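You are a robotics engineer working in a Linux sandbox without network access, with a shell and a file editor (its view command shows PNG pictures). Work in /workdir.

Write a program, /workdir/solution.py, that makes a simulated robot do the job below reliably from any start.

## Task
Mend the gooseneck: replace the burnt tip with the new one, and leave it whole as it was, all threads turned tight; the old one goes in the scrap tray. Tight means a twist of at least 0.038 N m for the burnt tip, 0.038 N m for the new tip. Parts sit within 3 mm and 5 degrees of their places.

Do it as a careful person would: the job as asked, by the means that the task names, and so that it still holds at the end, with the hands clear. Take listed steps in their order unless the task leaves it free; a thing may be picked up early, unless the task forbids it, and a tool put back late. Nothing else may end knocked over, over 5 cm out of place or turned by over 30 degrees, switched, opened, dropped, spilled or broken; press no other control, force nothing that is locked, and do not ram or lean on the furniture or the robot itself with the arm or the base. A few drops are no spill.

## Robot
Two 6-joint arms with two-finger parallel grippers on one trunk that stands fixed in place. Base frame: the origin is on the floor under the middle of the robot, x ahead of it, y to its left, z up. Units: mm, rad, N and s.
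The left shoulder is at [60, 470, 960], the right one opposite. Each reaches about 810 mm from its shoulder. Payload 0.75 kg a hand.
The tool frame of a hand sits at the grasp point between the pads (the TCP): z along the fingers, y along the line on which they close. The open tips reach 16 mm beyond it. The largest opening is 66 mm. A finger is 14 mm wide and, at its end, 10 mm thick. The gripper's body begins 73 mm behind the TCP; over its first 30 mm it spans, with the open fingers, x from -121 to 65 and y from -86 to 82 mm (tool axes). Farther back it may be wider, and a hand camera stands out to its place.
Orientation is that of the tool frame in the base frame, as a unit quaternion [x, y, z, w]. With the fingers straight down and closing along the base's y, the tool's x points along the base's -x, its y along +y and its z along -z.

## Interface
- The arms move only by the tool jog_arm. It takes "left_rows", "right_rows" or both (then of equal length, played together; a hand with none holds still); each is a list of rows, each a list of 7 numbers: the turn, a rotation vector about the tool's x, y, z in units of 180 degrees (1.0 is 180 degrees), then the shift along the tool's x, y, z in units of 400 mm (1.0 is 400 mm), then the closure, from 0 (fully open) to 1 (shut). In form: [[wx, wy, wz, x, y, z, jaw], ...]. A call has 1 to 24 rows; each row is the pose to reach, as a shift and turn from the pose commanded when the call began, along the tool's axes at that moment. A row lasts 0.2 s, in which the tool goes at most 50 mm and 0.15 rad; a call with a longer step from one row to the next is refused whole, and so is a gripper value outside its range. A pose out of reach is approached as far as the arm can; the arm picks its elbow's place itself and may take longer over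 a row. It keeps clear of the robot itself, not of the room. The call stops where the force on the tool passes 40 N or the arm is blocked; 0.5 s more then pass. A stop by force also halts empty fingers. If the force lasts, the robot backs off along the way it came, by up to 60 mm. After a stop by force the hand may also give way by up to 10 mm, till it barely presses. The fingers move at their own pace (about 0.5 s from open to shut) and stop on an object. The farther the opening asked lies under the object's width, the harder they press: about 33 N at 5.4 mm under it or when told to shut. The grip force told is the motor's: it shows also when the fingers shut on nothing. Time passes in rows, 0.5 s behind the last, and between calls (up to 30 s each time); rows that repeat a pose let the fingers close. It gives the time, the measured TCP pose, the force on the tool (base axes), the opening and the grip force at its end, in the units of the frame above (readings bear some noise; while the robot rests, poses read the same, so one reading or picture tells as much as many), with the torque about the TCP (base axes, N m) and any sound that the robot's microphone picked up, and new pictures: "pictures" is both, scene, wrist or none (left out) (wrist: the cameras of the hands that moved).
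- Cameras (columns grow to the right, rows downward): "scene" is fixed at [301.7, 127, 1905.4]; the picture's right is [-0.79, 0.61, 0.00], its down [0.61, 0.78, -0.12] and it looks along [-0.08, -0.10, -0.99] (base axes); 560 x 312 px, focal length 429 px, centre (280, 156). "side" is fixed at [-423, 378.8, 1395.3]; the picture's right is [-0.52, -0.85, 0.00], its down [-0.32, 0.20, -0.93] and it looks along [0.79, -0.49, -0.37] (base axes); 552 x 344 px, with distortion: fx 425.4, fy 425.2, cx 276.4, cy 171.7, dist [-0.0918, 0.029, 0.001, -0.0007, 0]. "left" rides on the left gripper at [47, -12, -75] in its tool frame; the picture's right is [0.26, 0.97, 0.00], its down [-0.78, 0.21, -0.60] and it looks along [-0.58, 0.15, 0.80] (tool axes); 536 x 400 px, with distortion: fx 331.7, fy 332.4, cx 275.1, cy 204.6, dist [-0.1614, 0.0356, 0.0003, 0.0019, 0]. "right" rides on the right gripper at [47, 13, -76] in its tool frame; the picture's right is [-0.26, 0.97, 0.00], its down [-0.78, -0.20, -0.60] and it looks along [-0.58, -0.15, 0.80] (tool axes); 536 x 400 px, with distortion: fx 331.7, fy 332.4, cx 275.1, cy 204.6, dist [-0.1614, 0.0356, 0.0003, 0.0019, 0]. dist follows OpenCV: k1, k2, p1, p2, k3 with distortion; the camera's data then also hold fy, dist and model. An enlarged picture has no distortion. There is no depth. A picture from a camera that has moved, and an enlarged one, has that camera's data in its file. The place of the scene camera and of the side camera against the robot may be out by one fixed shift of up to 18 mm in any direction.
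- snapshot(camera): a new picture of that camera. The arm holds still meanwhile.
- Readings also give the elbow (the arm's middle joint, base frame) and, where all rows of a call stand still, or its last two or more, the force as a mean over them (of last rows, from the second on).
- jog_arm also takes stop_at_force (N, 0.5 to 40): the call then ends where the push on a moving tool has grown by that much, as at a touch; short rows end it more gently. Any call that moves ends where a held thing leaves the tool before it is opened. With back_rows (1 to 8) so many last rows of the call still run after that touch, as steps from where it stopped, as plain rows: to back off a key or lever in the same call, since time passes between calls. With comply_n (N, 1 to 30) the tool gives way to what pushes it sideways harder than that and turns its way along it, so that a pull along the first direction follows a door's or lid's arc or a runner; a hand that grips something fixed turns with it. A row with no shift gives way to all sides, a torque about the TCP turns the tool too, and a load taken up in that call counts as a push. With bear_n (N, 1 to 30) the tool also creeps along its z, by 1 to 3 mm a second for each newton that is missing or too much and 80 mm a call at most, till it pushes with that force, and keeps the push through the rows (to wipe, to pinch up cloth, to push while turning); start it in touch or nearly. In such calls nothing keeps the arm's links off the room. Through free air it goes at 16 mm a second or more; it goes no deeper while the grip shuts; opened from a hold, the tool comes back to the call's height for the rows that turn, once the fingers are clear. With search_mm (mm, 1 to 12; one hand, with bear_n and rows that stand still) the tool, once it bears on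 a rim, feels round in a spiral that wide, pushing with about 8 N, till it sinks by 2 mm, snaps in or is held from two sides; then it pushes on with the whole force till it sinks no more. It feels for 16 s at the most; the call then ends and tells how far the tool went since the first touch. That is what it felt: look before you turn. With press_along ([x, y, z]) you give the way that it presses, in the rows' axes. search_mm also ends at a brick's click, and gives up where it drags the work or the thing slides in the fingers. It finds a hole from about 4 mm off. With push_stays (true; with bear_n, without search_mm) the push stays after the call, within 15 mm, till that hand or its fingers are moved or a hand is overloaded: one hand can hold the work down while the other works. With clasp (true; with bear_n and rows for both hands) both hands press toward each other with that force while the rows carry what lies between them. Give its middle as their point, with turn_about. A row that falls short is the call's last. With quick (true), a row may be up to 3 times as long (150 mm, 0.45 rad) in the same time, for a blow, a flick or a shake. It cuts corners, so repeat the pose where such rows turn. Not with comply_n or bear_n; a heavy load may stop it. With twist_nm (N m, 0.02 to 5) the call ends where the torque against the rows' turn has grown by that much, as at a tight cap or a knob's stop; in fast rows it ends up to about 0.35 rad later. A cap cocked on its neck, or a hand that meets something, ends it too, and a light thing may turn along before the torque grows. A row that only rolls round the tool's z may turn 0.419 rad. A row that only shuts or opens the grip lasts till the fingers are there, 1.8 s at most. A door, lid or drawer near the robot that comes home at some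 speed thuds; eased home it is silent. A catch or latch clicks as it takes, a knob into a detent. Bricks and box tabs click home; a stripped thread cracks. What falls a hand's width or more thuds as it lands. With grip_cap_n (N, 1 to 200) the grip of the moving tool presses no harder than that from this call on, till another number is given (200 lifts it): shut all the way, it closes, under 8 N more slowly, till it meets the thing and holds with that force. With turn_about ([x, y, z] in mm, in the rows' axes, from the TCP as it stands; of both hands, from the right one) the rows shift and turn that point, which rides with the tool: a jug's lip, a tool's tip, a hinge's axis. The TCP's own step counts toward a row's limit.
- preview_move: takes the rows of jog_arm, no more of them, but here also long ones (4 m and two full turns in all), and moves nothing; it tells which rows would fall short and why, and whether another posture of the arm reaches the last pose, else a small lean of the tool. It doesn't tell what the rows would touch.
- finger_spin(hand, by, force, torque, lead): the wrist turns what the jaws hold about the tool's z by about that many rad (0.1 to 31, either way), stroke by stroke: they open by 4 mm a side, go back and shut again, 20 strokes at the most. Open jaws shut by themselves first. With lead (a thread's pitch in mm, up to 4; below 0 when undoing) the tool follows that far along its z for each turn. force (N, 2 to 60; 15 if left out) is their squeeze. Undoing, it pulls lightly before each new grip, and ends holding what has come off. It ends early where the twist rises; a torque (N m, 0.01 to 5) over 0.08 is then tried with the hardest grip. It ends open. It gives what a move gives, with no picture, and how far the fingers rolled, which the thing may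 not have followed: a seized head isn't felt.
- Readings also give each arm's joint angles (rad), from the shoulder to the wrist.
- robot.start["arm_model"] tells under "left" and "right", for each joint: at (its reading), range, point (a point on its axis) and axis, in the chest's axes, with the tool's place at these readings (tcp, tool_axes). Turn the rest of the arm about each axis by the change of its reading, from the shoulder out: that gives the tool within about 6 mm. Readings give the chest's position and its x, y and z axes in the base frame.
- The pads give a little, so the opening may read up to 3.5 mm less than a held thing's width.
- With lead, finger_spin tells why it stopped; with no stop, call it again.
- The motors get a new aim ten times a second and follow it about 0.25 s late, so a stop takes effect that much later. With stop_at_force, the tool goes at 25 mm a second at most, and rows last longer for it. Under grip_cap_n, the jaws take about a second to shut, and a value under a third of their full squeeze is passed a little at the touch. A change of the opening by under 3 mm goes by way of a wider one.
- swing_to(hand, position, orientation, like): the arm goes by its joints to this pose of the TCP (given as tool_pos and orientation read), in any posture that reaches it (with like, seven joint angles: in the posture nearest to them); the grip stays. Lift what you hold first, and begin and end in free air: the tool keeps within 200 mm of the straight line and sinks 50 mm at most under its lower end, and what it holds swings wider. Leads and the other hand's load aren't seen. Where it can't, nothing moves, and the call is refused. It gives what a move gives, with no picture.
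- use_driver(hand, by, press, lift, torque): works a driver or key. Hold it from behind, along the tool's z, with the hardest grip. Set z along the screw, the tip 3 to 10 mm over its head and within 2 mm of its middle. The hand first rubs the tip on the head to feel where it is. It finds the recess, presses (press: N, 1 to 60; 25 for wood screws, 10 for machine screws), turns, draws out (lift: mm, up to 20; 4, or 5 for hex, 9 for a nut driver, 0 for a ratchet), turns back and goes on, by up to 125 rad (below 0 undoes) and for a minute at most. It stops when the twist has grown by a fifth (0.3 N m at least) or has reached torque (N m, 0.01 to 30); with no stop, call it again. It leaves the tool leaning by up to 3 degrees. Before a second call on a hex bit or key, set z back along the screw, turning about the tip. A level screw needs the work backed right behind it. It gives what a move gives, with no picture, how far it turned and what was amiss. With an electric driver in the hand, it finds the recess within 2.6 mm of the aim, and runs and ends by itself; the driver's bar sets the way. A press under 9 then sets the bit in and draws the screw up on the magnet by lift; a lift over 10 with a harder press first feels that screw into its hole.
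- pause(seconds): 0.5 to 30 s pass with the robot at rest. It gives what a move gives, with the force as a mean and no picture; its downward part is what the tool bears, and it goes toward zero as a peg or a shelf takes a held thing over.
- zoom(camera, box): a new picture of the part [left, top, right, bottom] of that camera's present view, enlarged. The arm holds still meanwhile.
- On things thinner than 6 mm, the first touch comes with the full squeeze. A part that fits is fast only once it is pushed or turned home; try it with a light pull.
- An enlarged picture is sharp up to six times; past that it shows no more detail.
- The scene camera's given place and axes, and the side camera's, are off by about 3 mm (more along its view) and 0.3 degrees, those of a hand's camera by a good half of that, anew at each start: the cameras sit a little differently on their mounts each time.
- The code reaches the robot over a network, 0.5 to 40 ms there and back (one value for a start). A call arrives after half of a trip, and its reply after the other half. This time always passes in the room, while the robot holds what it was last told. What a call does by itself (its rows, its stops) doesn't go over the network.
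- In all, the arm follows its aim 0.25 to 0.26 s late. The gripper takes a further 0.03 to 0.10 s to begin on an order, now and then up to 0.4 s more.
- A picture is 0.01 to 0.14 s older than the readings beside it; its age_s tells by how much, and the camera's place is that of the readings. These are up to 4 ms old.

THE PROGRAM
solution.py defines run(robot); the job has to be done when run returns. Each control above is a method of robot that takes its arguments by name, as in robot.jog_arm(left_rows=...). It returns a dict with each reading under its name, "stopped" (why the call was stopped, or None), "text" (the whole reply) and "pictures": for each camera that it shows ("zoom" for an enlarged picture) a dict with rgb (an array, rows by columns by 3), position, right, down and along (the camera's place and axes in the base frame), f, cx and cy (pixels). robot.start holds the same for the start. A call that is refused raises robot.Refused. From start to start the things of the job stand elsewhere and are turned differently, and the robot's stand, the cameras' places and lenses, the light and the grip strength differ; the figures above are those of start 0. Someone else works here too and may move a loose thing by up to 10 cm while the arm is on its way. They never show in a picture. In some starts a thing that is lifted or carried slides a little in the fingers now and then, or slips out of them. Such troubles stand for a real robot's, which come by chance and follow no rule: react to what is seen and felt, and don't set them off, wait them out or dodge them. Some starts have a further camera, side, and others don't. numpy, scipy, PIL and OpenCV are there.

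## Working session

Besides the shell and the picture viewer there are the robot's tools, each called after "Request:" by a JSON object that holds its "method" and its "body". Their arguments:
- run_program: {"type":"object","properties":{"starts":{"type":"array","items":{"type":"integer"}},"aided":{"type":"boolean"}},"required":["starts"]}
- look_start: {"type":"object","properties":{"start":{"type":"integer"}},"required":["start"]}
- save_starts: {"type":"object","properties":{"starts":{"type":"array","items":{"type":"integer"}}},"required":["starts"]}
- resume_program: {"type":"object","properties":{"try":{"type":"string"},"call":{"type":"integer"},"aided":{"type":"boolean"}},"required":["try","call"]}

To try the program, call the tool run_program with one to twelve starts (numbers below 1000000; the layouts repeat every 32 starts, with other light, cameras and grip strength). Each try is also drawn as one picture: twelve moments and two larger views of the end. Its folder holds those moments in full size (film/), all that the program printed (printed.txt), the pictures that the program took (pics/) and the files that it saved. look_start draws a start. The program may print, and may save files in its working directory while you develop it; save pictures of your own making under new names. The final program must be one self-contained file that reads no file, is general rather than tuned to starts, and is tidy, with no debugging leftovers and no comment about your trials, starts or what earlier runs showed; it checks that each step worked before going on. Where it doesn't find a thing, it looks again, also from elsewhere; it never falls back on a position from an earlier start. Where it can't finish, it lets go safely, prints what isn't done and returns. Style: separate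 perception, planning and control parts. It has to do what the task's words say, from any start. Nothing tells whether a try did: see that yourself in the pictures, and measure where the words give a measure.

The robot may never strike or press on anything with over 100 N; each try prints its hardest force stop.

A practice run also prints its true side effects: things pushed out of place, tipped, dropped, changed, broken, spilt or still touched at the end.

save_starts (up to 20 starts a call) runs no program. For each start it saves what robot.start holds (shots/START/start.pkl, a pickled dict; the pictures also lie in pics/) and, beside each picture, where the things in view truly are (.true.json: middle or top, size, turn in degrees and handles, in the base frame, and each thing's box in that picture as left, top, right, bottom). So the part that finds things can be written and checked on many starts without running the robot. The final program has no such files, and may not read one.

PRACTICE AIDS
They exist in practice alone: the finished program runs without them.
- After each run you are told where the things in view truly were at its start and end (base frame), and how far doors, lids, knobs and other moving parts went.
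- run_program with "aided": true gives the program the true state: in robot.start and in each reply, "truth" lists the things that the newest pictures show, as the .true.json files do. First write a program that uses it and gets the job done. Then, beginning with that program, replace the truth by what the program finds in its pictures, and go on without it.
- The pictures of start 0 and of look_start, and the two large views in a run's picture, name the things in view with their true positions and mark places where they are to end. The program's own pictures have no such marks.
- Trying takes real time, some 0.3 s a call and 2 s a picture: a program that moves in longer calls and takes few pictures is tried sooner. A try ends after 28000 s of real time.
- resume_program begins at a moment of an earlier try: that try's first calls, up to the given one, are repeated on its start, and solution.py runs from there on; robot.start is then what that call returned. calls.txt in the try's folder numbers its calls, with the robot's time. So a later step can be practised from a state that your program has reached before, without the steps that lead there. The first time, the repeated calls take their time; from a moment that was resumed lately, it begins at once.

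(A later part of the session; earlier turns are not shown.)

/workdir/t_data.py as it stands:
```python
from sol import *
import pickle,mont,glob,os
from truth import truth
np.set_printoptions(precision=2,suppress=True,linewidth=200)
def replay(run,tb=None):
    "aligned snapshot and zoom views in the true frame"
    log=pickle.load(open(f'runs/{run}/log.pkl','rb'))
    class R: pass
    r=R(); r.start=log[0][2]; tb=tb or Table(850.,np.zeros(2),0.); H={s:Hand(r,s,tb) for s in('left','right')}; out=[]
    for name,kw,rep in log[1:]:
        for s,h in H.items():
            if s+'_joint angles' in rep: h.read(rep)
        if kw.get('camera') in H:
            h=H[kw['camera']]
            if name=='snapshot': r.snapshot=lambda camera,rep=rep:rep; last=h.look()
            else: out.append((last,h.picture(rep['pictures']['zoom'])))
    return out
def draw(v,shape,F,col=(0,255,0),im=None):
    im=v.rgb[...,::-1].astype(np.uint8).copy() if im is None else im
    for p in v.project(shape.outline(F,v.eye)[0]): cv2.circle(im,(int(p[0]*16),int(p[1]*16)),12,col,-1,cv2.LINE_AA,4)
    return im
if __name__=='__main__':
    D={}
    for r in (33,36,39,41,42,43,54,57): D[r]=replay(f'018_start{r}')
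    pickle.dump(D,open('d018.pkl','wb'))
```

View /workdir/v/a.png

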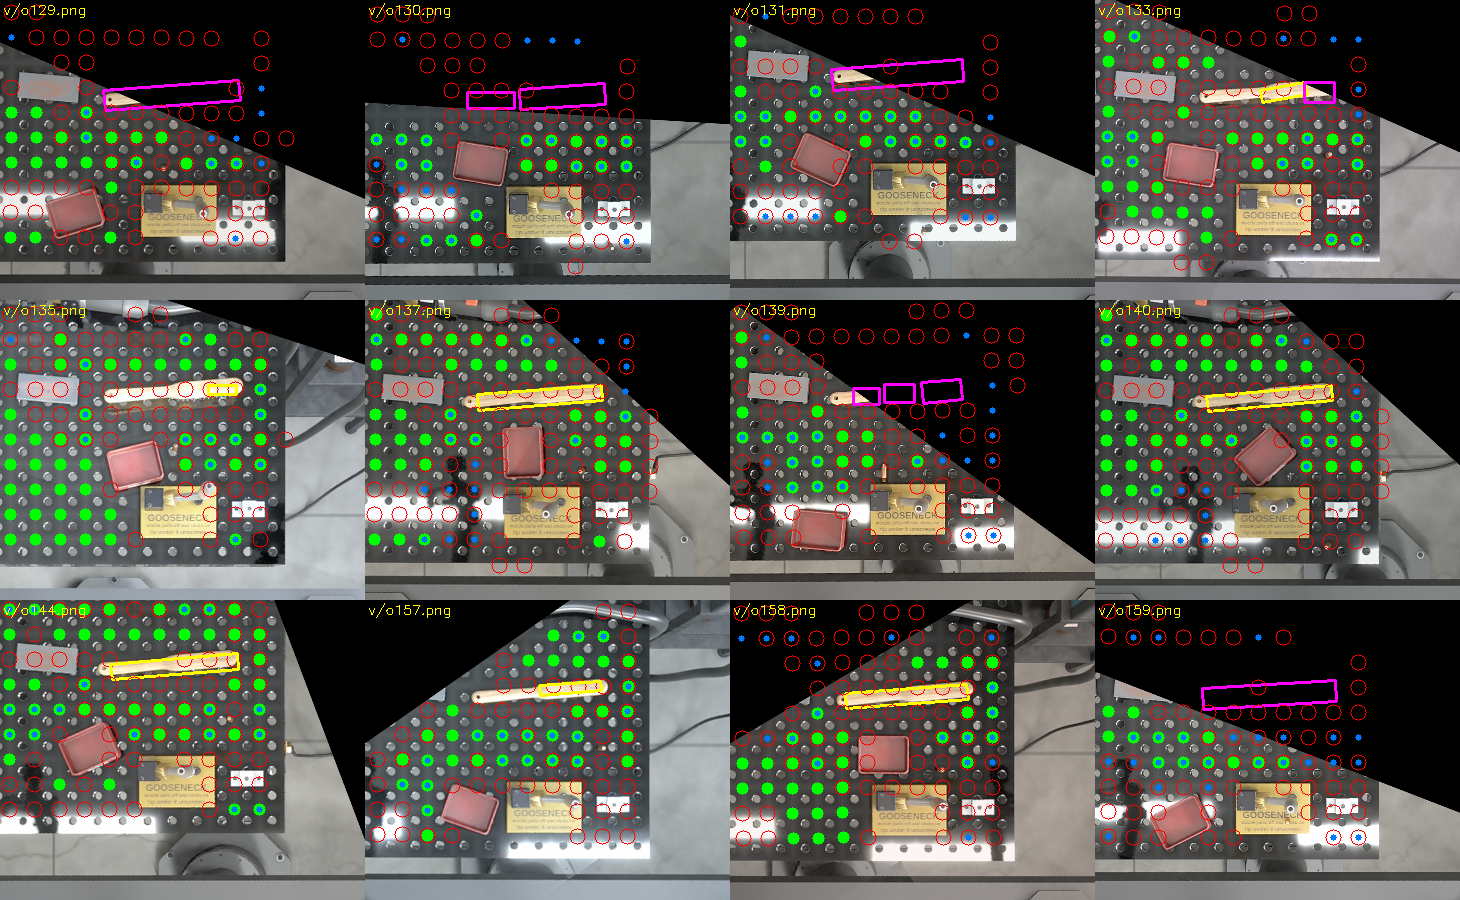

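```bash
cd /workdir && wc -l src/*.py && cat src/c_table.py && cat src/j_room.py
```

```text
  114 src/a_geometry.py
   59 src/a_shapes.py
   98 src/b_view.py
  160 src/c_table.py
   66 src/d_edges.py
  258 src/e_things.py
  145 src/j_room.py
   62 src/k_kin.py
  194 src/l_plan.py
   57 src/l_z_errand.py
  206 src/m_hand.py
  205 src/n_scout.py
  417 src/p_job.py
 2041 total
# ======================================================================================================
# Perception: the table's hole pattern as the frame of reference
# ======================================================================================================

HOLE_PITCH = 50.0
HOLE_RIM = 8.6


@dataclass
class Table:
    z: float
    origin: np.ndarray
    yaw: float

    def in_pitches(self, points):
        return (np.asarray(points)[..., :2] - self.origin) @ about(2, self.yaw)[:2, :2] / HOLE_PITCH

    def at(self, pitches):
        flat = self.origin + HOLE_PITCH * np.asarray(pitches) @ about(2, self.yaw)[:2, :2].T
        return np.concatenate([flat, np.full(flat.shape[:-1] + (1,), self.z)], -1)

    def nearest_hole(self, points):
        return self.at(np.round(self.in_pitches(points)))


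def log_grey(view):
    return np.log(cv2.cvtColor(view.rgb, cv2.COLOR_RGB2GRAY) + 12)


def find_table(view, ahead):
    """Height, turn and origin of the hole pattern, from its two strongest waves in the overhead picture."""
    grey = log_grey(view)
    busy = np.minimum(abs(cv2.GaussianBlur(grey, (0, 0), 0.7) - cv2.medianBlur(grey, 5)), 0.25)
    area = Area.around(ahead, 640, 2.5)
    flat, seen = view.plan(busy, area, ahead[2])
    flat = (flat - flat[seen].mean()) * seen
    xs, ys = (np.arange(low, high, area.step) - middle for low, high, middle in zip(area.low, area.high, ahead))

    def waves(yaws, pitches):
        k = 2j * np.pi * np.stack([np.cos(yaws), np.sin(yaws)]) / pitches
        return np.array([((np.exp(np.outer(ky, ys)) @ flat) * np.exp(np.outer(kx, xs))).sum(1)
                         for kx, ky in (k, (-k[1], k[0]))])

    yaw, pitch = 0.0, 52.0
    for yaw_span, pitch_span, count in ((np.pi / 4, 12, 60), (0.04, 0.6, 15), (0.006, 0.1, 9)):
        options = mesh(yaw + np.linspace(-yaw_span, yaw_span, count),
                       pitch + np.linspace(-pitch_span, pitch_span, count)).reshape(-1, 2)
        sums = waves(*options.T)
        best = abs(sums).prod(0).argmax()
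        yaw, pitch = options[best]
    hole = ahead[:2] + about(2, yaw)[:2, :2] @ np.angle(sums[:, best]) * pitch / (2 * np.pi)
    scale = HOLE_PITCH / pitch
    return Table(view.eye[2] + (ahead[2] - view.eye[2]) * scale, view.eye[:2] + (hole - view.eye[:2]) * scale, yaw)


def hole_likeness(view, table, area):
    """For each cell of an area with millimetre steps, how clearly it is the middle of a ring as large as a hole."""
    flat, seen = view.plan(log_grey(view), area, table.z)
    gy, gx = np.gradient(cv2.GaussianBlur(flat, (0, 0), 0.6))
    strength = gx * gx + gy * gy + 0.06 ** 2
    x, y = np.moveaxis(mesh(np.arange(-12.0, 13), np.arange(-12.0, 13)), -1, 0)
    radius = np.hypot(x, y) + 1e-6
    ring = np.exp(-0.5 * ((radius - HOLE_RIM) / 0.7) ** 2)
    ring /= ring.sum() * radius ** 2
    score = (cv2.filter2D((gx * gx - gy * gy) / strength, -1, ring * (x * x - y * y))
             + cv2.filter2D(2 * gx * gy / strength, -1, ring * 2 * x * y))
    return score * cv2.erode(seen.astype(np.uint8), np.ones((16, 16), np.uint8))


def find_holes(view, table):
    """Pixels of what looks like a hole, and how clearly each shows."""
    area = Area.around(view.eye, 1.6 * (view.eye[2] - table.z), 1.0)
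    score = hole_likeness(view, table, area)
    rows, columns = peaks(score, 20, 0.22)
    return view.project(area.points(table.z)[rows, columns]), score[rows, columns]


def refit_camera(view, misfit, scale):
    """Moves the view's pose so that misfit(pose) gets small, and returns what is left of it."""
    first = view.T

    def changed(x):
        return pose(turn(x[:3] / 300) @ first[:3, :3], first[:3, 3] + x[3:])

    result = least_squares(lambda x: np.r_[misfit(changed(x)), 0.02 * x], np.zeros(6), loss="cauchy", f_scale=scale)
    view.T = changed(result.x)
    return result.fun[:-6]


def align_roughly(view, table):
    """Corrects a camera pose that is up to 8 degrees and half a pitch off. Tells whether it could."""
    pixels, weights = find_holes(view, table)
    if len(pixels) < 6:
        return False
    angles = np.radians(np.arange(-8, 8.1, 1.0))
    tilts = turn(np.c_[mesh(angles, angles).reshape(-1, 2), np.zeros(len(angles) ** 2)])
    rays = np.einsum("kij,nj->kni", tilts, view.rays(pixels))
    ground = (rays[..., 0] + 1j * rays[..., 1]) / -rays[..., 2]
    options = []
    for yaw in np.radians(np.arange(-7.5, 7.6, 1.5)):
        for height in view.eye[2] - table.z + np.arange(-45, 46, 5.0):
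            phase = ground * np.exp(1j * (yaw - table.yaw)) * height * 2 * np.pi / HOLE_PITCH
            sums = np.array([np.exp(1j * phase.real) @ weights, np.exp(1j * phase.imag) @ weights])
            k = abs(sums).sum(0).argmax()
            options.append((abs(sums[:, k]).sum(), k, yaw, height, -np.angle(sums[:, k]) / (2 * np.pi)))
    _, k, yaw, height, fraction = max(options, key=lambda option: option[0])
    below = table.at(fraction + np.round(table.in_pitches(view.eye) - fraction))
    view.T = pose(about(2, yaw) @ tilts[k] @ view.T[:3, :3], below + height * UP)
    for gate in (7, 3):
        found = view.on_plane(pixels, table.z)
        holes = table.nearest_hole(found)
        near = np.linalg.norm(holes - found, axis=1) < gate
        if near.sum() < 6:
            return False
        refit_camera(view, lambda T: ((view.project(holes[near], T) - pixels[near]) * weights[near, None]).ravel(), 0.5)
    return True


def align_finely(view, table):
    """Fits the camera pose to the bright far rims of the holes. Tells whether enough of them agree."""
    grey = cv2.resize(cv2.cvtColor(view.rgb, cv2.COLOR_RGB2GRAY), None, fx=3, fy=3, interpolation=cv2.INTER_CUBIC)
    grey = cv2.GaussianBlur(grey, (0, 0), 1.0)
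    holes = table.at(np.round(table.in_pitches(view.eye)) + mesh(np.arange(-14, 15), np.arange(-14, 15)).reshape(-1, 2))
    away = holes - view.eye
    angle = np.arctan2(away[:, 1], away[:, 0])[:, None] + np.radians(np.arange(-75, 76, 15))
    outward = np.stack([np.cos(angle), np.sin(angle), 0 * angle], -1).reshape(-1, 3)
    rims = np.repeat(holes, angle.shape[1], 0) + HOLE_RIM * outward - UP
    usable = view.shows(rims) & (unit(rims - view.eye)[:, 2] < -0.42)
    rims, tangents = rims[usable], np.cross(UP, outward[usable])
    for span in (4, 2.5, 1.5, 1, 1):
        pixels, normals = across(view, rims, tangents)
        steps = np.arange(-span - 2, span + 2.01, 0.25)
        profile = sample(grey, (pixels[:, None] + steps[:, None] * normals[:, None]) * 3 + 1)
        ridge = (profile[:, 8:-8] - np.maximum(profile[:, :-16], profile[:, 16:])) / (profile[:, 8:-8] + 20)
        offset, strength = best_peak(profile[:, 7:-7], steps[7:-7], ridge)
        good = strength > 0.15
        if good.sum() < 40:
            return False
        weight = np.minimum(strength[good], 0.5) * 2
        left = refit_camera(view, lambda T: weight * (((view.project(rims[good], T) - pixels[good])
                                                      * normals[good]).sum(1) - offset[good]), 0.2 * span)
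    view.quality = (good.sum(), len(good), np.median(abs(left / weight)))
    return np.median(abs(left / weight)) < 0.2


def across(view, points, tangents, T=None):
    """Pixels of points on curves, and the curves' normals in the picture."""
    pixels = view.project(points, T)
    along = view.project(points + 0.05 * tangents, T) - pixels
    return pixels, unit(along[..., ::-1] * [1, -1])


def best_peak(profile, steps, merit):
    """For each row of profiles: the place of the inner local maximum with the most merit, and that merit."""
    is_peak = (profile[:, 1:-1] >= profile[:, :-2]) & (profile[:, 1:-1] > profile[:, 2:])
    merit = np.where(is_peak, merit, 0)
    rows, best = np.arange(len(profile)), merit.argmax(1)
    before, top, after = (profile[rows, best + k] for k in range(3))
    shift = 0.5 * (before - after) / np.minimum(before - 2 * top + after, -1e-6)
    return steps[best + 1] + np.clip(shift, -1, 1) * (steps[1] - steps[0]), merit[rows, best]
# ======================================================================================================
# Planning: what stands in the room
# ======================================================================================================

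CLUTTER_HEIGHT = 45.0


@dataclass(eq=False)
class Part:
    """A loose or fitted round part, and the frame in which it was last known to be."""
    name: str
    shape: Shape
    colour: Callable
    seat: float                        # height of its foot when fitted
    grip_height: float
    frame: np.ndarray = None
    resting: bool = False              # still in that frame: neither held nor lost

    @property
    def middle(self):
        return self.shape.middle(self.frame)

    def axis_points(self):
        return apply(self.frame, grid(0, 0, np.linspace(0.1, 1, 6) * self.shape.length))


def solid(frame, low, high, rounding=0.0):
    """A box between two corners in a frame, grown by a radius."""
    low, high = np.array(low, float), np.array(high, float)
    return frame @ pose(position=(low + high) / 2), (high - low) / 2, rounding


def rod(frame, start, end, radius):
    length = np.linalg.norm(np.subtract(end, start))
    return solid(frame @ axis_frame(start, np.subtract(end, start)), (0, 0, 0), (0, 0, length), radius)


def gooseneck_solids(frame):
    plate, bolt, clamp = ((-72, -35, 0), (30, 119, 8)), ((-9, -9, 8), (9, 9, 17)), ((-23, 70, 8), (23, 114, 52))
    flange, holder = ((-31, -130, 0), (-1, -66, 3)), ((-31, -113, 0), (-1, -83, 15))
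    neck, nut = ((0, 0, 78), (0, 58, 40), 9), ((0, 52, 42), (0, 68, 33), 20)
    collar, diffuser = ((0, 0, 80), (0, 0, 84), 11.5), ((0, 0, 92), (0, 0, 118), 8.3)
    return ([solid(frame, *box) for box in (plate, bolt, clamp, flange, holder)]
            + [rod(frame, *line) for line in (neck, nut, collar, diffuser)])


def tray_solids(frame):
    x, y = TRAY_SIZE / 2 - 2
    walls = [((-x, -y), (x, -y)), ((-x, y), (x, y)), ((-x, -y), (-x, y)), ((x, -y), (x, y))]
    return ([solid(frame, (*low, 0), (*high, TRAY_HEIGHT - 2), 3.0) for low, high in walls]
            + [solid(frame, (-x, -y, 0), (x, y, TRAY_FLOOR))])


class Obstacles:
    """Distances to the table and to the solids on it."""

    def __init__(self, table, solids):
        self.table = table
        frames, self.halves, self.roundings = (np.array(column) for column in zip(*solids))
        self.axes = frames[:, :3, :3].transpose(1, 0, 2).reshape(3, -1)
        self.offsets = np.einsum("si,sij->sj", frames[:, :3, 3], frames[:, :3, :3])

    def to_solids(self, points):
        beyond = abs((points @ self.axes).reshape(len(points), len(self.halves), 3) - self.offsets) - self.halves
        outside = np.maximum(beyond, 0)
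        return (np.sqrt(np.einsum("nsi,nsi->ns", outside, outside)) - self.roundings).min(1)

    def distance(self, points):
        return np.minimum(self.to_solids(points), points[:, 2] - self.table.z)

    def ground(self, point):
        """Height of what lies under a point."""
        line = point - np.arange(0, point[2] - self.table.z + 1, 0.25)[:, None] * UP
        return line[np.argmax(self.distance(line) <= 0.1), 2]

    def blocks(self, eye, points):
        """The share of the points that are hidden from the eye."""
        sight = points[:, None] + unit(eye - points)[:, None] * np.arange(4.0, 200.0, 4.0)[:, None]
        return (self.to_solids(sight.reshape(-1, 3)).reshape(len(points), -1).min(1) < 1.5).mean()


@dataclass
class Room:
    table: Table
    gooseneck: np.ndarray
    bare_squares: np.ndarray
    clutter: list
    parts: list
    tray: np.ndarray = None

    def on_axis(self, height):
        """An upright frame on the axis of nozzle and tip."""
        return moved(self.gooseneck, height * UP)

    def on_neck(self, part):
        return np.linalg.norm((part.middle - self.gooseneck[:3, 3])[:2]) < 12 and part.middle[2] > self.table.z + 90

    def on_table(self, point):
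        """Near bare parts of the table, and not inside the clutter or the gooseneck's clamp."""
        near = np.linalg.norm((self.bare_squares - point)[:, :2], axis=1).min(initial=np.inf) < 3 * HOLE_PITCH
        return near and self.obstacles(*self.parts).to_solids(np.r_[point[:2], self.table.z + 30][None])[0] > 0

    def taken(self, point):
        """Whether a part is known to rest at a point."""
        return any(part.resting and np.linalg.norm((point - part.middle)[:2]) < 10 for part in self.parts)

    def bedded(self, part, frame):
        """A measured frame made to agree with what the part stands or lies on."""
        if lean_of(frame) < 0.08:
            frame = pose(turn(np.cross(frame[:3, 2], UP)) @ frame[:3, :3], frame[:3, 3])
        gap = part.shape.surface(frame, 2.0)[:, 2].min() - self.obstacles(*self.parts).ground(part.shape.middle(frame))
        return moved(frame, -gap * UP) if abs(gap) < 2.5 else frame

    def in_tray(self, part):
        x, y, z = apply(inverse(self.tray), part.middle)
        return abs(x) < TRAY_SIZE[0] / 2 - 5 and abs(y) < TRAY_SIZE[1] / 2 - 5 and z < TRAY_HEIGHT + 5

    def obstacles(self, *ignored):
        solids = gooseneck_solids(self.gooseneck) + ([] if self.tray is None else tray_solids(self.tray))
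        solids += [solid(frame, (*-size / 2, 0), (*size / 2, CLUTTER_HEIGHT), 4.0) for frame, size in self.clutter]
        for part in self.parts:
            if part.resting and part not in ignored:
                radius = part.shape.width / 2
                solids.append(rod(part.frame, (0, 0, radius / 2), (0, 0, part.shape.length - 0.8 * radius), radius))
        return Obstacles(self.table, solids)

    def free_spots(self, part, shoulders):
        """Other bare places for a part, with a cost that grows where they are cramped, lonely or far away."""
        spots = self.bare_squares
        room = self.obstacles(part).to_solids(spots + 3 * UP)
        neighbours = (np.linalg.norm(spots[:, None] - spots, axis=-1) < 1.5 * HOLE_PITCH).sum(1)
        way = np.linalg.norm(spots - self.gooseneck[:3, 3], axis=1)
        reach = np.max([np.linalg.norm((spots - shoulder)[:, :2], axis=1) for shoulder in shoulders], 0)
        costs = np.maximum(55 - room, 0) / 40 + (9 - neighbours) * 0.04 + way / 400 + np.maximum(reach - 540, 0) / 100
        elsewhere = np.linalg.norm((spots - part.middle)[:, :2], axis=1) > 12
        return [(costs[k] - costs.min(), spots[k]) for k in np.argsort(costs) if room[k] > 28 and elsewhere[k]]

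    def tray_places(self):
        """Frames just over the tray's floor from which a tip, let go, tips over inside it; with costs."""
        places = []
        for lean, azimuth, gap in grid([0.45, 0.8, np.pi / 2], spread(np.pi, np.pi / 8)[1:], [4, 9, 14]):
            foot = (TRAY_FLOOR + gap + 6 * lean) * UP - 13 * level(azimuth)
            axis = np.cos(lean) * UP + np.sin(lean) * level(azimuth)
            places.append((gap / 20, self.tray @ axis_frame(foot, axis)))
        return places
```

```bash
cd /workdir && cat src/e_things.py
```

```text
# ======================================================================================================
# Perception: finding things
# ======================================================================================================

def tints(view):
    """Logarithms of red over green and of green over blue, and the brightness of red."""
    rgb = cv2.GaussianBlur(view.rgb, (0, 0), 0.6)
    log = np.log(rgb + 8)
    return log[..., 0] - log[..., 1], log[..., 1] - log[..., 2], rgb[..., 0]


def yellow(view):
    warm, green, _ = tints(view)
    return ramp(green, 0.25, 0.38) * ramp(green - 1.6 * warm, 0, 0.12)


def red(view):
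    warm, green, bright = tints(view)
    return ramp(warm, 0.28, 0.42) * ramp(0.45 * warm - green, 0, 0.1) * ramp(bright, 45, 75)


def copper(view):
    warm, green, bright = tints(view)
    return ramp(warm, 0.24, 0.42) * ramp(green - 0.4 * warm, 0, 0.12) * ramp(bright, 30, 70)


def soot(view):
    warm, green, bright = tints(view)
    brown = ramp(warm, 0.1, 0.2) * ramp(warm - green, -0.12, 0) * ramp(green - 0.2 * warm, 0, 0.06)
    return brown * ramp(bright, 130, 90)


def steel(view):
    warm, green, bright = tints(view)
    return ramp(np.hypot(warm, green), 0.3, 0.15) * ramp(bright, 45, 80) * ramp(bright, 254, 235)


def evidence(view, image, points, height):
    """For a body of this height over each point: 1 where the image shows it, -0.3 where not, 0 where hidden."""
    ends = [view.project(points + rise * UP) for rise in {0.0, height}]
    return np.min([(1.3 * sample(image, pixels) - 0.3) * sample(view.clear, pixels) for pixels in ends], 0)


def inside(frame, size):
    return apply(frame, grid(spread(size[0] / 2 - 5, 3), spread(size[1] / 2 - 5, 3)))


def find_box(view, image, near, reach, size, height, least_share):
    """The level frame at the height of near in which a box covers the image's bright patch; None without one."""
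    yaw = 0.0
    for step, turns in ((4.0, spread(np.pi / 2, 0.087)), (1.0, spread(0.1, 0.0125))):
        area = Area.around(near, reach + max(size), step)
        flat = evidence(view, image, area.points(near[2]), height)
        cells = mesh(*[spread(0.8 * max(size), step)] * 2)
        options = []
        for angle in yaw + turns:
            outside = (abs(cells @ about(2, angle)[:2, :2]) - size / 2).max(-1)
            kernel = ramp(outside, step / 2, -step / 2) - ramp(outside, 0, step) * (outside < 12)
            score = cv2.filter2D(flat, -1, kernel, borderType=cv2.BORDER_CONSTANT)
            options.append((score.max(), angle, area.place(*np.unravel_index(score.argmax(), score.shape))))
        _, yaw, place = max(options, key=lambda option: option[0])
        near, reach = np.r_[place, near[2]], 0.0
    frame = pose(about(2, yaw), near)
    return frame if evidence(view, image, inside(frame, size), height).clip(0).mean() > least_share else None


def find_gooseneck(view, table, near, reach):
    """The gooseneck's frame, from its yellow plate and the dark clamp on it; None if it is not seen."""
    image = yellow(view)
    plate = find_box(view, image, np.r_[near[:2], table.z + PLATE_MIDDLE[2]], reach, PLATE_SIZE, 0.0, 0.33)
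    if plate is None:
        return None
    frames = [plate @ pose(about(2, angle)) @ pose(position=-PLATE_MIDDLE) for angle in (0, np.pi)]
    clamp = CLAMP_TOP + grid(spread(18, 3), spread(18, 3))
    return min(frames, key=lambda T: sample(image, view.project(apply(T, clamp))).mean())


def find_tray(view, table, near, reach):
    """The frame on the table under the middle of the red tray; None if it is not seen."""
    return find_box(view, red(view), np.r_[near[:2], table.z], reach, TRAY_SIZE, TRAY_HEIGHT, 0.5)


def shows_tray(view, frame):
    """Whether enough of the tray is seen in this frame, and nothing speaks against it."""
    votes = evidence(view, red(view), inside(frame, TRAY_SIZE), TRAY_HEIGHT)
    hits, misses = (votes > 0.3).mean(), (votes < -0.2).mean()
    return hits > 0.15 and misses < 0.2 * hits


def find_squares(view, table, near):
    """Middles of the table's squares that show holes in at least three corners, and whether each is bare."""
    area = Area.around(near, 420, 1.0)
    squares = table.at(np.round(table.in_pitches(near)) + grid(spread(7, 1), spread(7, 1))[:, :2] + 0.5)

    def values(image, offsets):
        return sample(image.astype(np.float32), area.cells(squares[:, None] + offsets @ about(2, table.yaw).T))

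    corners, offsets = grid(*[[-HOLE_PITCH / 2, HOLE_PITCH / 2]] * 2), grid(spread(25, 2.5), spread(25, 2.5))
    holed = (values(ndimage.maximum_filter(hole_likeness(view, table, area), 5), corners) > 0.2).sum(1) >= 3
    flat, seen = view.plan(log_grey(view), area, table.z)
    between = offsets[np.linalg.norm(offsets[:, None] - corners, axis=2).min(1) > 18]
    busy = np.hypot(*np.gradient(cv2.GaussianBlur(flat, (0, 0), 1.5)))
    bare = (np.percentile(values(busy, between), 97, axis=1) < 0.05) & (values(seen, offsets).min(1) > 0)
    return squares[holed], bare[holed]


def find_clutter(view, table, area, charted):
    """Frames and sizes of larger coloured things other than plate and tray, in cells that are not yet charted.

    Marks the cells that this view shows steeply enough as charted.
    """
    warm, green, bright = tints(view)
    image = ramp(np.hypot(warm, green), 0.15, 0.25) * ramp(bright, 90, 130) * (1 - yellow(view)) * (1 - red(view))
    flat, seen = view.plan(image, area, table.z + 30)
    seen &= unit(area.points(table.z + 30) - view.eye)[..., 2] < -0.5
    patches = ndimage.binary_opening((flat > 0.5) & seen, np.ones((7, 7))) & ~charted
    charted |= ndimage.binary_erosion(seen, iterations=8)
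    outlines = cv2.findContours(patches.astype(np.uint8), cv2.RETR_EXTERNAL, cv2.CHAIN_APPROX_SIMPLE)[0]
    boxes = [cv2.minAreaRect(outline) for outline in outlines if cv2.contourArea(outline) > 200]
    return [(pose(about(2, np.radians(angle)), np.r_[area.place(row, column), table.z]), area.step * np.array(size))
            for (column, row), size, angle in boxes]


@dataclass
class Fit:
    frame: np.ndarray
    share: float                       # of the outline on which edges were found


def best(fits):
    return max(fits, key=lambda fit: fit.share)


class RoundFinder:
    """Finds a round part in a few views that share one frame of reference."""

    def __init__(self, views, shape, colour):
        self.views, self.shape = views, shape
        self.colours = [colour(view) * view.clear for view in views]
        self.known_edges = {}

    def edges(self, view, blur):
        blur = round(max(blur, 0.75) * 4) / 4
        if (view, blur) not in self.known_edges:
            self.known_edges[view, blur] = Edges(view, blur)
        return self.known_edges[view, blur]

    def search(self, frames, shifts, blur):
        """Each frame under the shift that suits outline and colour best, with a score; the best first."""
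        options = []
        for frame in frames:
            score, middle = 0, self.shape.middle(frame)
            for view, colour in zip(self.views, self.colours):
                points, tangents = (a[::2] for a in self.shape.outline(frame, view.eye))
                edges, normals = self.edges(view, blur * view.scale(middle)), across(view, points, tangents)[1]
                score += edges.agreement(view.project(points + shifts[:, None]), normals).mean(1)
                score += 0.5 * sample(colour, view.project((points[::2] + 0.4 * middle) / 1.4 + shifts[:, None])).mean(1)
            options.append((score.max() / len(self.views), moved(frame, shifts[score.argmax()])))
        return sorted(options, key=lambda option: -option[0])

    def fit(self, frame, axes, doubt, spans=(1.2, 1.2, 0.8, 0.5, 0.5)):
        """Fits the frame to the edges; doubt is how far it may shift along the axes and turn about them."""
        basis, doubt = pose(axes, self.shape.middle(frame)), np.array(doubt)

        def change(x):
            return basis @ pose(turn(x[3:] * doubt[3:]), x[:3] * doubt[:3]) @ inverse(basis)

        def misfit(x):
            return np.concatenate([weight * ((view.project(apply(change(x), points)) * normals).sum(1) - aim)
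                                   for view, points, normals, aim, weight in found] + [0.3 * x])

        x = np.zeros(6)
        for span in spans:
            found, hits = [], []
            for view in self.views:
                scale = view.scale(basis[:3, 3])
                points, tangents = self.shape.outline(change(x) @ frame, view.eye)
                shown = view.shows(points)
                pixels, normals = across(view, points[shown], tangents[shown])
                edges = self.edges(view, 0.25 * span * scale)
                offset, weight = edges.nearest(pixels, normals, max(span * scale, 1.5))
                found.append((view, apply(inverse(change(x)), points[shown]), normals,
                              (pixels * normals).sum(1) + offset, weight / scale / span))
                hit = (weight > 0.4) & (abs(offset) < max(0.25 * scale, 0.6))
                hits.append(hit.sum() / max(len(hit), 0.7 * len(points)))
            x = least_squares(misfit, x, loss="cauchy", f_scale=0.25).x
        return Fit(change(x) @ frame, np.mean(hits))

    def coloured(self, frame):
        """How much the part, if it is in this frame, shows its own colour."""
        points = apply(frame, grid(0, 0, np.linspace(0.3, 0.9, 9) * self.shape.length))
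        points = (points[:, None] + grid(*[spread(0.25, 0.25) * self.shape.width] * 2) @ frame[:3, :3].T).reshape(-1, 3)
        return max(sample(colour, view.project(points)).mean() for view, colour in zip(self.views, self.colours))

    def proves(self, fit):
        return fit.share > 0.56 and self.coloured(fit.frame) > 0.3

    def swivels(self, frame, axis, reach, step=0.087):
        """The frame turned by several angles about an axis through the part's middle."""
        middle = pose(position=self.shape.middle(frame))
        return [middle @ pose(turn(angle * axis)) @ inverse(middle) @ frame for angle in spread(reach, step)]

    def resting(self, middle, ground):
        """The part standing and lying in all directions, with its middle on the first view's ray to a point."""
        view, length = self.views[0], self.shape.length
        standing, lying = (view.on_plane(view.project(middle), ground + size / 2)[0] for size in (length, self.shape.width))
        return [pose(position=standing - length / 2 * UP)] + [
            axis_frame(lying - length / 2 * level(angle), level(angle)) for angle in np.radians(range(0, 360, 15))]

    def seeds(self, table, near, reach):
        """Points just over the table where the first view shows a blob of the part's colour, the clearest first."""
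        area, height = Area.around(near, reach, 1.5), table.z + self.shape.width / 2
        flat = self.views[0].plan(self.colours[0], area, height)[0]
        blur = 0.3 * self.shape.width / area.step
        blobs = cv2.GaussianBlur(flat, (0, 0), blur) - 0.8 * cv2.GaussianBlur(flat, (0, 0), 4 * blur)
        return area.points(height)[peaks(blobs, 5 * blur, 0.08)]

    def candidates(self, table, near, reach, accept):
        """Middles of the likeliest places in the first view, the best first."""
        steps = spread(self.shape.length / 4, self.shape.length / 24)
        options = [self.search(self.resting(seed, table.z), grid(steps, steps), 0.8)[0]
                   for seed in islice(filter(accept, self.seeds(table, near, reach)), 12)]
        return [self.shape.middle(frame) for score, frame in sorted(options, key=lambda o: -o[0]) if score > 0.3]

    def loose(self, middle, table):
        """The part where it stands, lies or leans near a point, from two views."""
        seeds = [middle] + [seed for seed in self.seeds(table, middle, 40)[:2] if np.linalg.norm((seed - middle)[:2]) > 6]
        coarse, fine, doubt = spread(10, 2), spread(2.4, 0.8), [3, 3, 3, 0.1, 0.1, 0.1]
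        frames = [frame for seed in seeds for frame in self.resting(seed, table.z)]
        rough = self.search(frames, grid(coarse, coarse, [0, 4, 8]), 1.0)
        frames = [swivelled for _, frame in rough[:5] for turned in self.swivels(frame, UP, 0.09)
                  for swivelled in self.swivels(turned, turned[:3, 1], 0.12, 0.12)]
        fit = best(self.fit(frame, np.eye(3), doubt) for _, frame in self.search(frames, grid(fine, fine, fine), 0.5)[:4])
        end_for_end = pose(about(1, np.pi), self.shape.length * UP)
        along = grid(0, 0, spread(12, 0.5)) @ fit.frame[:3, :3].T
        starts = self.search([fit.frame, fit.frame @ end_for_end], along, 0.5)
        return best([fit] + [self.fit(frame, np.eye(3), doubt) for _, frame in starts])

    def upright(self, frame, reach, heights):
        """The part standing within a reach of a frame, and at one of these heights over it."""
        starts = self.search([moved(frame, height * UP) for height in heights], grid(*[spread(reach, 1)] * 2), 0.6)
        return best(self.fit(start, np.eye(3), [3, 3, 1, 0.03, 0.03, 0.01]) for _, start in starts[:4])

    def nearby(self, frame):
        """The part on the same ground as in a frame and close to it, from one view."""
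        frames = [frame] if lean_of(frame) < 0.5 else self.swivels(frame, UP, 0.2)
        starts = self.search(frames, grid(spread(7, 0.7), spread(7, 0.7)), 0.5)
        return best(self.fit(start, np.eye(3), [3, 3, 0.15, 0.005, 0.005, 0.1]) for _, start in starts[:2])

    def held(self, frame, axes):
        """The part between the pads, whose normal is the second of the axes; as in the frame unless it has slid."""
        kept = self.fit(frame, axes, [0.4, 0.2, 0.7, 0.005, 0.01, 0.005], (0.8, 0.5, 0.5))
        along = self.search([frame], grid(0, 0, spread(14, 0.4)) @ frame[:3, :3].T, 0.3)[0][1]
        slid = self.fit(along, axes, [0.4, 0.2, 1.5, 0.005, 0.01, 0.005], (0.8, 0.5, 0.5))
        shifts = grid(spread(6, 0.5), 0, spread(12, 0.5)) @ axes.T
        starts = self.search(self.swivels(frame, axes[:, 1], 0.4, 0.05), shifts, 0.3)
        turned = best(self.fit(start, axes, [3, 0.2, 3, 0.01, 0.1, 0.01], (0.8, 0.5, 0.5)) for _, start in starts[:4])
        return max((kept, 0.12), (slid, 0.08), (turned, 0.0), key=lambda option: option[0].share + option[1])[0]
```

```bash
cd /workdir && cat src/n_scout.py && cat t_ov.py
```

```text
# ======================================================================================================
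# Control: going to look
# ======================================================================================================

AHEAD = np.array([500.0, 0.0, 860.0])      # roughly the middle of the work top


class Scout:
    """Moves the cameras about and keeps the model of the room up to date."""

    def __init__(self, robot):
        self.robot = robot
        self.scene = View(robot.start["pictures"]["scene"])
        self.table = find_table(self.scene, AHEAD)
        self.hands = [Hand(robot, side, self.table) for side in ("left", "right")]
        self.room = None

    def other(self, hand):
        return self.hands[1 - self.hands.index(hand)]

    def holder(self, part):
        return next((hand for hand in self.hands if hand.held is part), None)

    def travel(self, hand, joints):
        load = hand.held and hand.held.shape.surface(hand.hold, step=8.0)
        hand.follow(Planner(hand, self.room).route(joints, load) if self.room else [joints])

    def park(self):
        for hand in self.hands:
            if hand.located and not hand.parked:
                self.travel(hand, PARKED + hand.errors[:6])
            if hand.adrift or not hand.parked:
                hand.swing(PARKED - SAG)

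    def overview(self):
        """The scene camera's picture at twice its size, with the arms out of the way."""
        self.park()
        width, height = (int(size) // 2 for size in self.scene.size)
        tiles = [[self.robot.zoom(camera="scene", box=[x, y, x + width, y + height])["pictures"]["zoom"]
                  for x in (0, width)] for y in (0, height)]
        return View({**tiles[0][0], "rgb": np.vstack([np.hstack([tile["rgb"] for tile in row]) for row in tiles])})

    def sweep(self, hand, target):
        """Views from a safe height toward a target and to both sides of it."""
        heading = np.arctan2(*(target - hand.shoulder)[1::-1])
        for turned, out in ((0, 330), (-0.45, 330), (0.45, 330), (-0.2, 430), (0.25, 430)):
            place = np.r_[(hand.shoulder + out * level(heading + turned))[:2], self.table.z + 260]
            self.travel(hand, hand.joints_for(pose(about(2, heading + turned) @ about(1, np.pi), place)))
            view = hand.look()
            if view.aligned:
                yield view

    def take_over(self, hand):
        """Parks the other hand; a hand's first look settles which hole is which by the gooseneck's plate."""
        if not self.other(hand).parked:
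            self.park()
        if hand.located:
            return
        for view in self.sweep(hand, self.room.gooseneck[:3, 3]):
            seen = find_gooseneck(view, self.table, self.room.gooseneck[:3, 3], 80)
            if seen is not None:
                jump = self.table.nearest_hole(self.table.at([0, 0]) + self.room.gooseneck[:3, 3] - seen[:3, 3])
                hand.errors[6:] += jump - self.table.at([0, 0])
                return
        raise Trouble(f"the {hand.side} camera does not make out the table")

    def nearest_hand(self, point):
        return min(self.hands, key=lambda hand: np.linalg.norm((point - hand.shoulder)[:2]) - 300 * hand.located)

    def survey(self, nozzle, burnt_tip, new_tip):
        """Builds the model of the room and gives the hand that is to do the job."""
        overview = self.overview()
        views = chain([overview], *(self.sweep(hand, AHEAD) for hand in self.hands))
        frames = (find_gooseneck(view, self.table, AHEAD, 450) for view in views)
        frame = next((frame for frame in frames if frame is not None), None)
        if frame is None:
            raise Trouble("the gooseneck is nowhere to be seen")
        near = frame[:3, 3]
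        self.room = room = Room(self.table, frame, find_bare_squares(overview, self.table, near),
                                find_clutter(overview, self.table, near), [nozzle, burnt_tip, new_tip])
        nozzle.frame, nozzle.resting = room.on_axis(NOZZLE_SEAT), True
        self.find_tray(overview)
        hand = min(self.hands, key=lambda hand: np.linalg.norm(0.9 * near + 0.1 * room.tray[:3, 3] - hand.shoulder))
        self.take_over(hand)
        if not self.find_on_neck(hand, nozzle, reach=12, heights=[0.0]):
            raise Mishap("the nozzle is not seen on the gooseneck")
        room.gooseneck = pose(frame[:3, :3], np.r_[nozzle.frame[:2, 3], self.table.z])
        nozzle.frame = room.on_axis(NOZZLE_SEAT)
        burnt_tip.frame, burnt_tip.resting = room.on_axis(TIP_SEAT), True
        self.find(new_tip, overview)
        return hand

    def searching_views(self, near, overview=None):
        """The overview, then views from the hands all round a place."""
        yield overview or self.overview()
        hand, eyes = self.nearest_hand(near), []
        self.take_over(hand)
        for _ in range(3):
            if self.go_and_look(hand, near[None] + 25 * UP, eyes):
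                yield hand.last_view
        for hand in sorted(self.hands, key=lambda other: other is not hand):
            self.take_over(hand)
            yield from self.sweep(hand, self.room.gooseneck[:3, 3])

    def find_tray(self, overview=None):
        near = self.room.gooseneck[:3, 3]
        for view in self.searching_views(near, overview):
            self.room.tray = find_tray(view, self.table, near, 500)
            if self.room.tray is not None:
                return
        raise Trouble("the scrap tray is nowhere to be seen")

    def check_tray(self, view):
        """Follows the tray if this view shows it somewhere else. Tells whether it shows it."""
        tray = self.room.tray
        seen = find_tray(view, self.table, tray[:3, 3], 130)
        if seen is not None and np.linalg.norm(seen[:3, 3] - tray[:3, 3]) > 7:
            self.room.tray = seen
        return seen is not None or shows_tray(view, tray)

    def go_and_look(self, hand, points, eyes, *ignored):
        """Looks at points from another side than the eyes before. Tells whether the view can be used."""
        joints = Planner(hand, self.room).view(points, eyes, self.room.obstacles(*ignored))
        if joints is None:
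            return False
        if not hand.held and hand.closure > 0:
            hand.grip(FULL_OPENING)
        self.travel(hand, joints)
        eyes.append(hand.look().eye)
        return hand.last_view.aligned

    def close_finders(self, hand, part, points, radius):
        """Finders on pairs of enlarged views of the points where a part may be."""
        eyes, views = [], []
        for _ in range(4):
            if self.go_and_look(hand, points, eyes, part):
                views.append(hand.enlarge(points.mean(0), radius))
                if len(views) > 1:
                    yield RoundFinder(views[-2:], part.shape, part.colour)

    def find_on_neck(self, hand, part, reach=3, heights=None):
        """Measures a part that sits on the gooseneck, at any depth. Tells whether it is there."""
        seat, length = self.room.on_axis(part.seat), part.shape.length
        points = apply(seat, grid(0, 0, np.linspace(0.5, 1.2, 4) * length))
        for finder in islice(self.close_finders(hand, part, points, 0.55 * length + 12), 2):
            fit = finder.upright(seat, reach, heights or np.arange(-1.5, 0.4 * length, 1.5))
            if finder.proves(fit):
                part.frame, part.resting = fit.frame, True
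                return True
        return False

    def find(self, part, overview=None):
        """Searches for a part whose place is not known."""
        room = self.room
        if part.resting or self.holder(part):
            return
        near = room.gooseneck[:3, 3] if part.frame is None else np.r_[part.middle[:2], self.table.z]
        if part.frame is not None and room.on_neck(part) and self.find_on_neck(self.nearest_hand(near), part):
            return

        def possible(point):
            refuted_here = any(np.linalg.norm((point - other)[:2]) < 10 for other in refuted)
            return room.on_table(point) and not room.taken(point) and not refuted_here

        for first_view in (overview, None):
            refuted = []
            for view in self.searching_views(near, first_view):
                for middle in RoundFinder([view], part.shape, part.colour).candidates(self.table, near, 400, possible)[:2]:
                    if possible(middle) and self.measure(part, middle):
                        return
                    refuted.append(middle)
        raise Trouble(f"the {part.name} is nowhere to be seen")

    def measure(self, part, middle, reach=12):
        """Measures a part that may rest within a reach of a point. Tells whether it is there."""
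        hand, length = self.nearest_hand(middle), part.shape.length
        self.take_over(hand)
        points = np.r_[middle[:2], self.table.z + 13] + length / 4 * np.r_[np.eye(3), -np.eye(2, 3)]
        points = points[self.room.obstacles(part).distance(points) > 3]
        for finder in islice(self.close_finders(hand, part, points, 0.55 * length + reach), 2) if len(points) else ():
            self.check_tray(hand.last_view)
            fit = finder.loose(middle, self.table)
            if finder.proves(fit) and not self.room.taken(part.shape.middle(fit.frame)):
                part.frame, part.resting = self.room.bedded(part, fit.frame), True
                return True
        return False

    def confirm(self, hand, part):
        """Measures a part again from the hand that hovers over it. Tells whether it is still there."""
        hand.look()
        finder = RoundFinder([hand.enlarge(part.middle, 0.55 * part.shape.length + 6)], part.shape, part.colour)
        fit = finder.nearby(part.frame)
        part.resting = finder.proves(fit)
        if part.resting:
            part.frame = fit.frame
        return part.resting

    def check_hold(self, hand):
        """Corrects the tool's pose by the table and measures how the held part sits in the fingers."""
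        hand.look()
        part, frame, near_finger = hand.held, hand.tool @ hand.hold, np.sign(hand.mount[1, 3])
        view = hand.enlarge(part.shape.middle(frame), 0.5 * part.shape.length + 4, [near_finger])
        fit = RoundFinder([view], part.shape, part.colour).held(frame, hand.tool[:3, :3])
        if fit.share > 0.4:
            hand.hold = inverse(hand.tool) @ fit.frame
from t_data import *
import sys,time
def overview(run):
    log=pickle.load(open(f'runs/{run}/log.pkl','rb')); z=[r['pictures']['zoom'] for n,k,r in log if n=='zoom' and k['camera']=='scene'][:4]
    v=View({**z[0],'rgb':np.vstack([np.hstack([z[0]['rgb'],z[1]['rgb']]),np.hstack([z[2]['rgb'],z[3]['rgb']])])})
    return log,v,find_table(View(log[0][2]['pictures']['scene']),AHEAD)
def looks(log,tb,count):
    class R: pass
    r=R(); r.start=log[0][2]; H={s:Hand(r,s,tb) for s in('left','right')}; out=[]
    for h in H.values(): h.come_to_rest=lambda:None
    for name,kw,rep in log[1:]:
        for s,h in H.items():
            if s+'_joint angles' in rep: h.read(rep)
        if name=='snapshot' and kw.get('camera') in H:
            h=H[kw['camera']]; r.snapshot=lambda camera,rep=rep:rep; v=h.look()
            if v.aligned: out.append(v)
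            if len(out)==count: break
    return out
if __name__=='__main__':
  for run in sys.argv[1:]:
    log,v,tb=overview(run); G=find_gooseneck(v,tb,AHEAD,450); near=G[:3,3]
    A=Area(np.array([150.,near[1]-330]),np.array([750.,near[1]+400]),2); im=v.plan(v.rgb,A,tb.z)[0][...,::-1]; im=(255*(im.clip(0)/255)**.6).astype(np.uint8).copy()
    area=Area.around(near,450,2.); ch=np.zeros(area.points(0).shape[:2],bool); o=[]
    for k,w in enumerate([v]+looks(log,tb,3)):
        t0=time.time(); sq,bare=find_squares(w,tb,near); cl=find_clutter(w,tb,area,ch); o.append('%d/%d/%d'%(len(sq),bare.sum(),len(cl)))
        for p,b in zip(A.cells(sq),bare):
            if b: cv2.circle(im,(int(p[0]),int(p[1])),6 if k==0 else 3,(0,255,0) if k==0 else (255,120,0),-1)
            else: cv2.circle(im,(int(p[0]),int(p[1])),8,(0,0,255),1)
        for T,size in cl: cv2.polylines(im,[A.cells(apply(T,np.c_[np.array([[1,1],[1,-1],[-1,-1],[-1,1]])*size/2,np.zeros(4)])).astype(np.int32)],True,(0,255,255) if k==0 else (255,0,255),2)
    cv2.imwrite(f'v/o{run.split("start")[1]}.png',np.rot90(im[::-1],1)); print(run,*o,'%.1fs'%(time.time()-t0))
```

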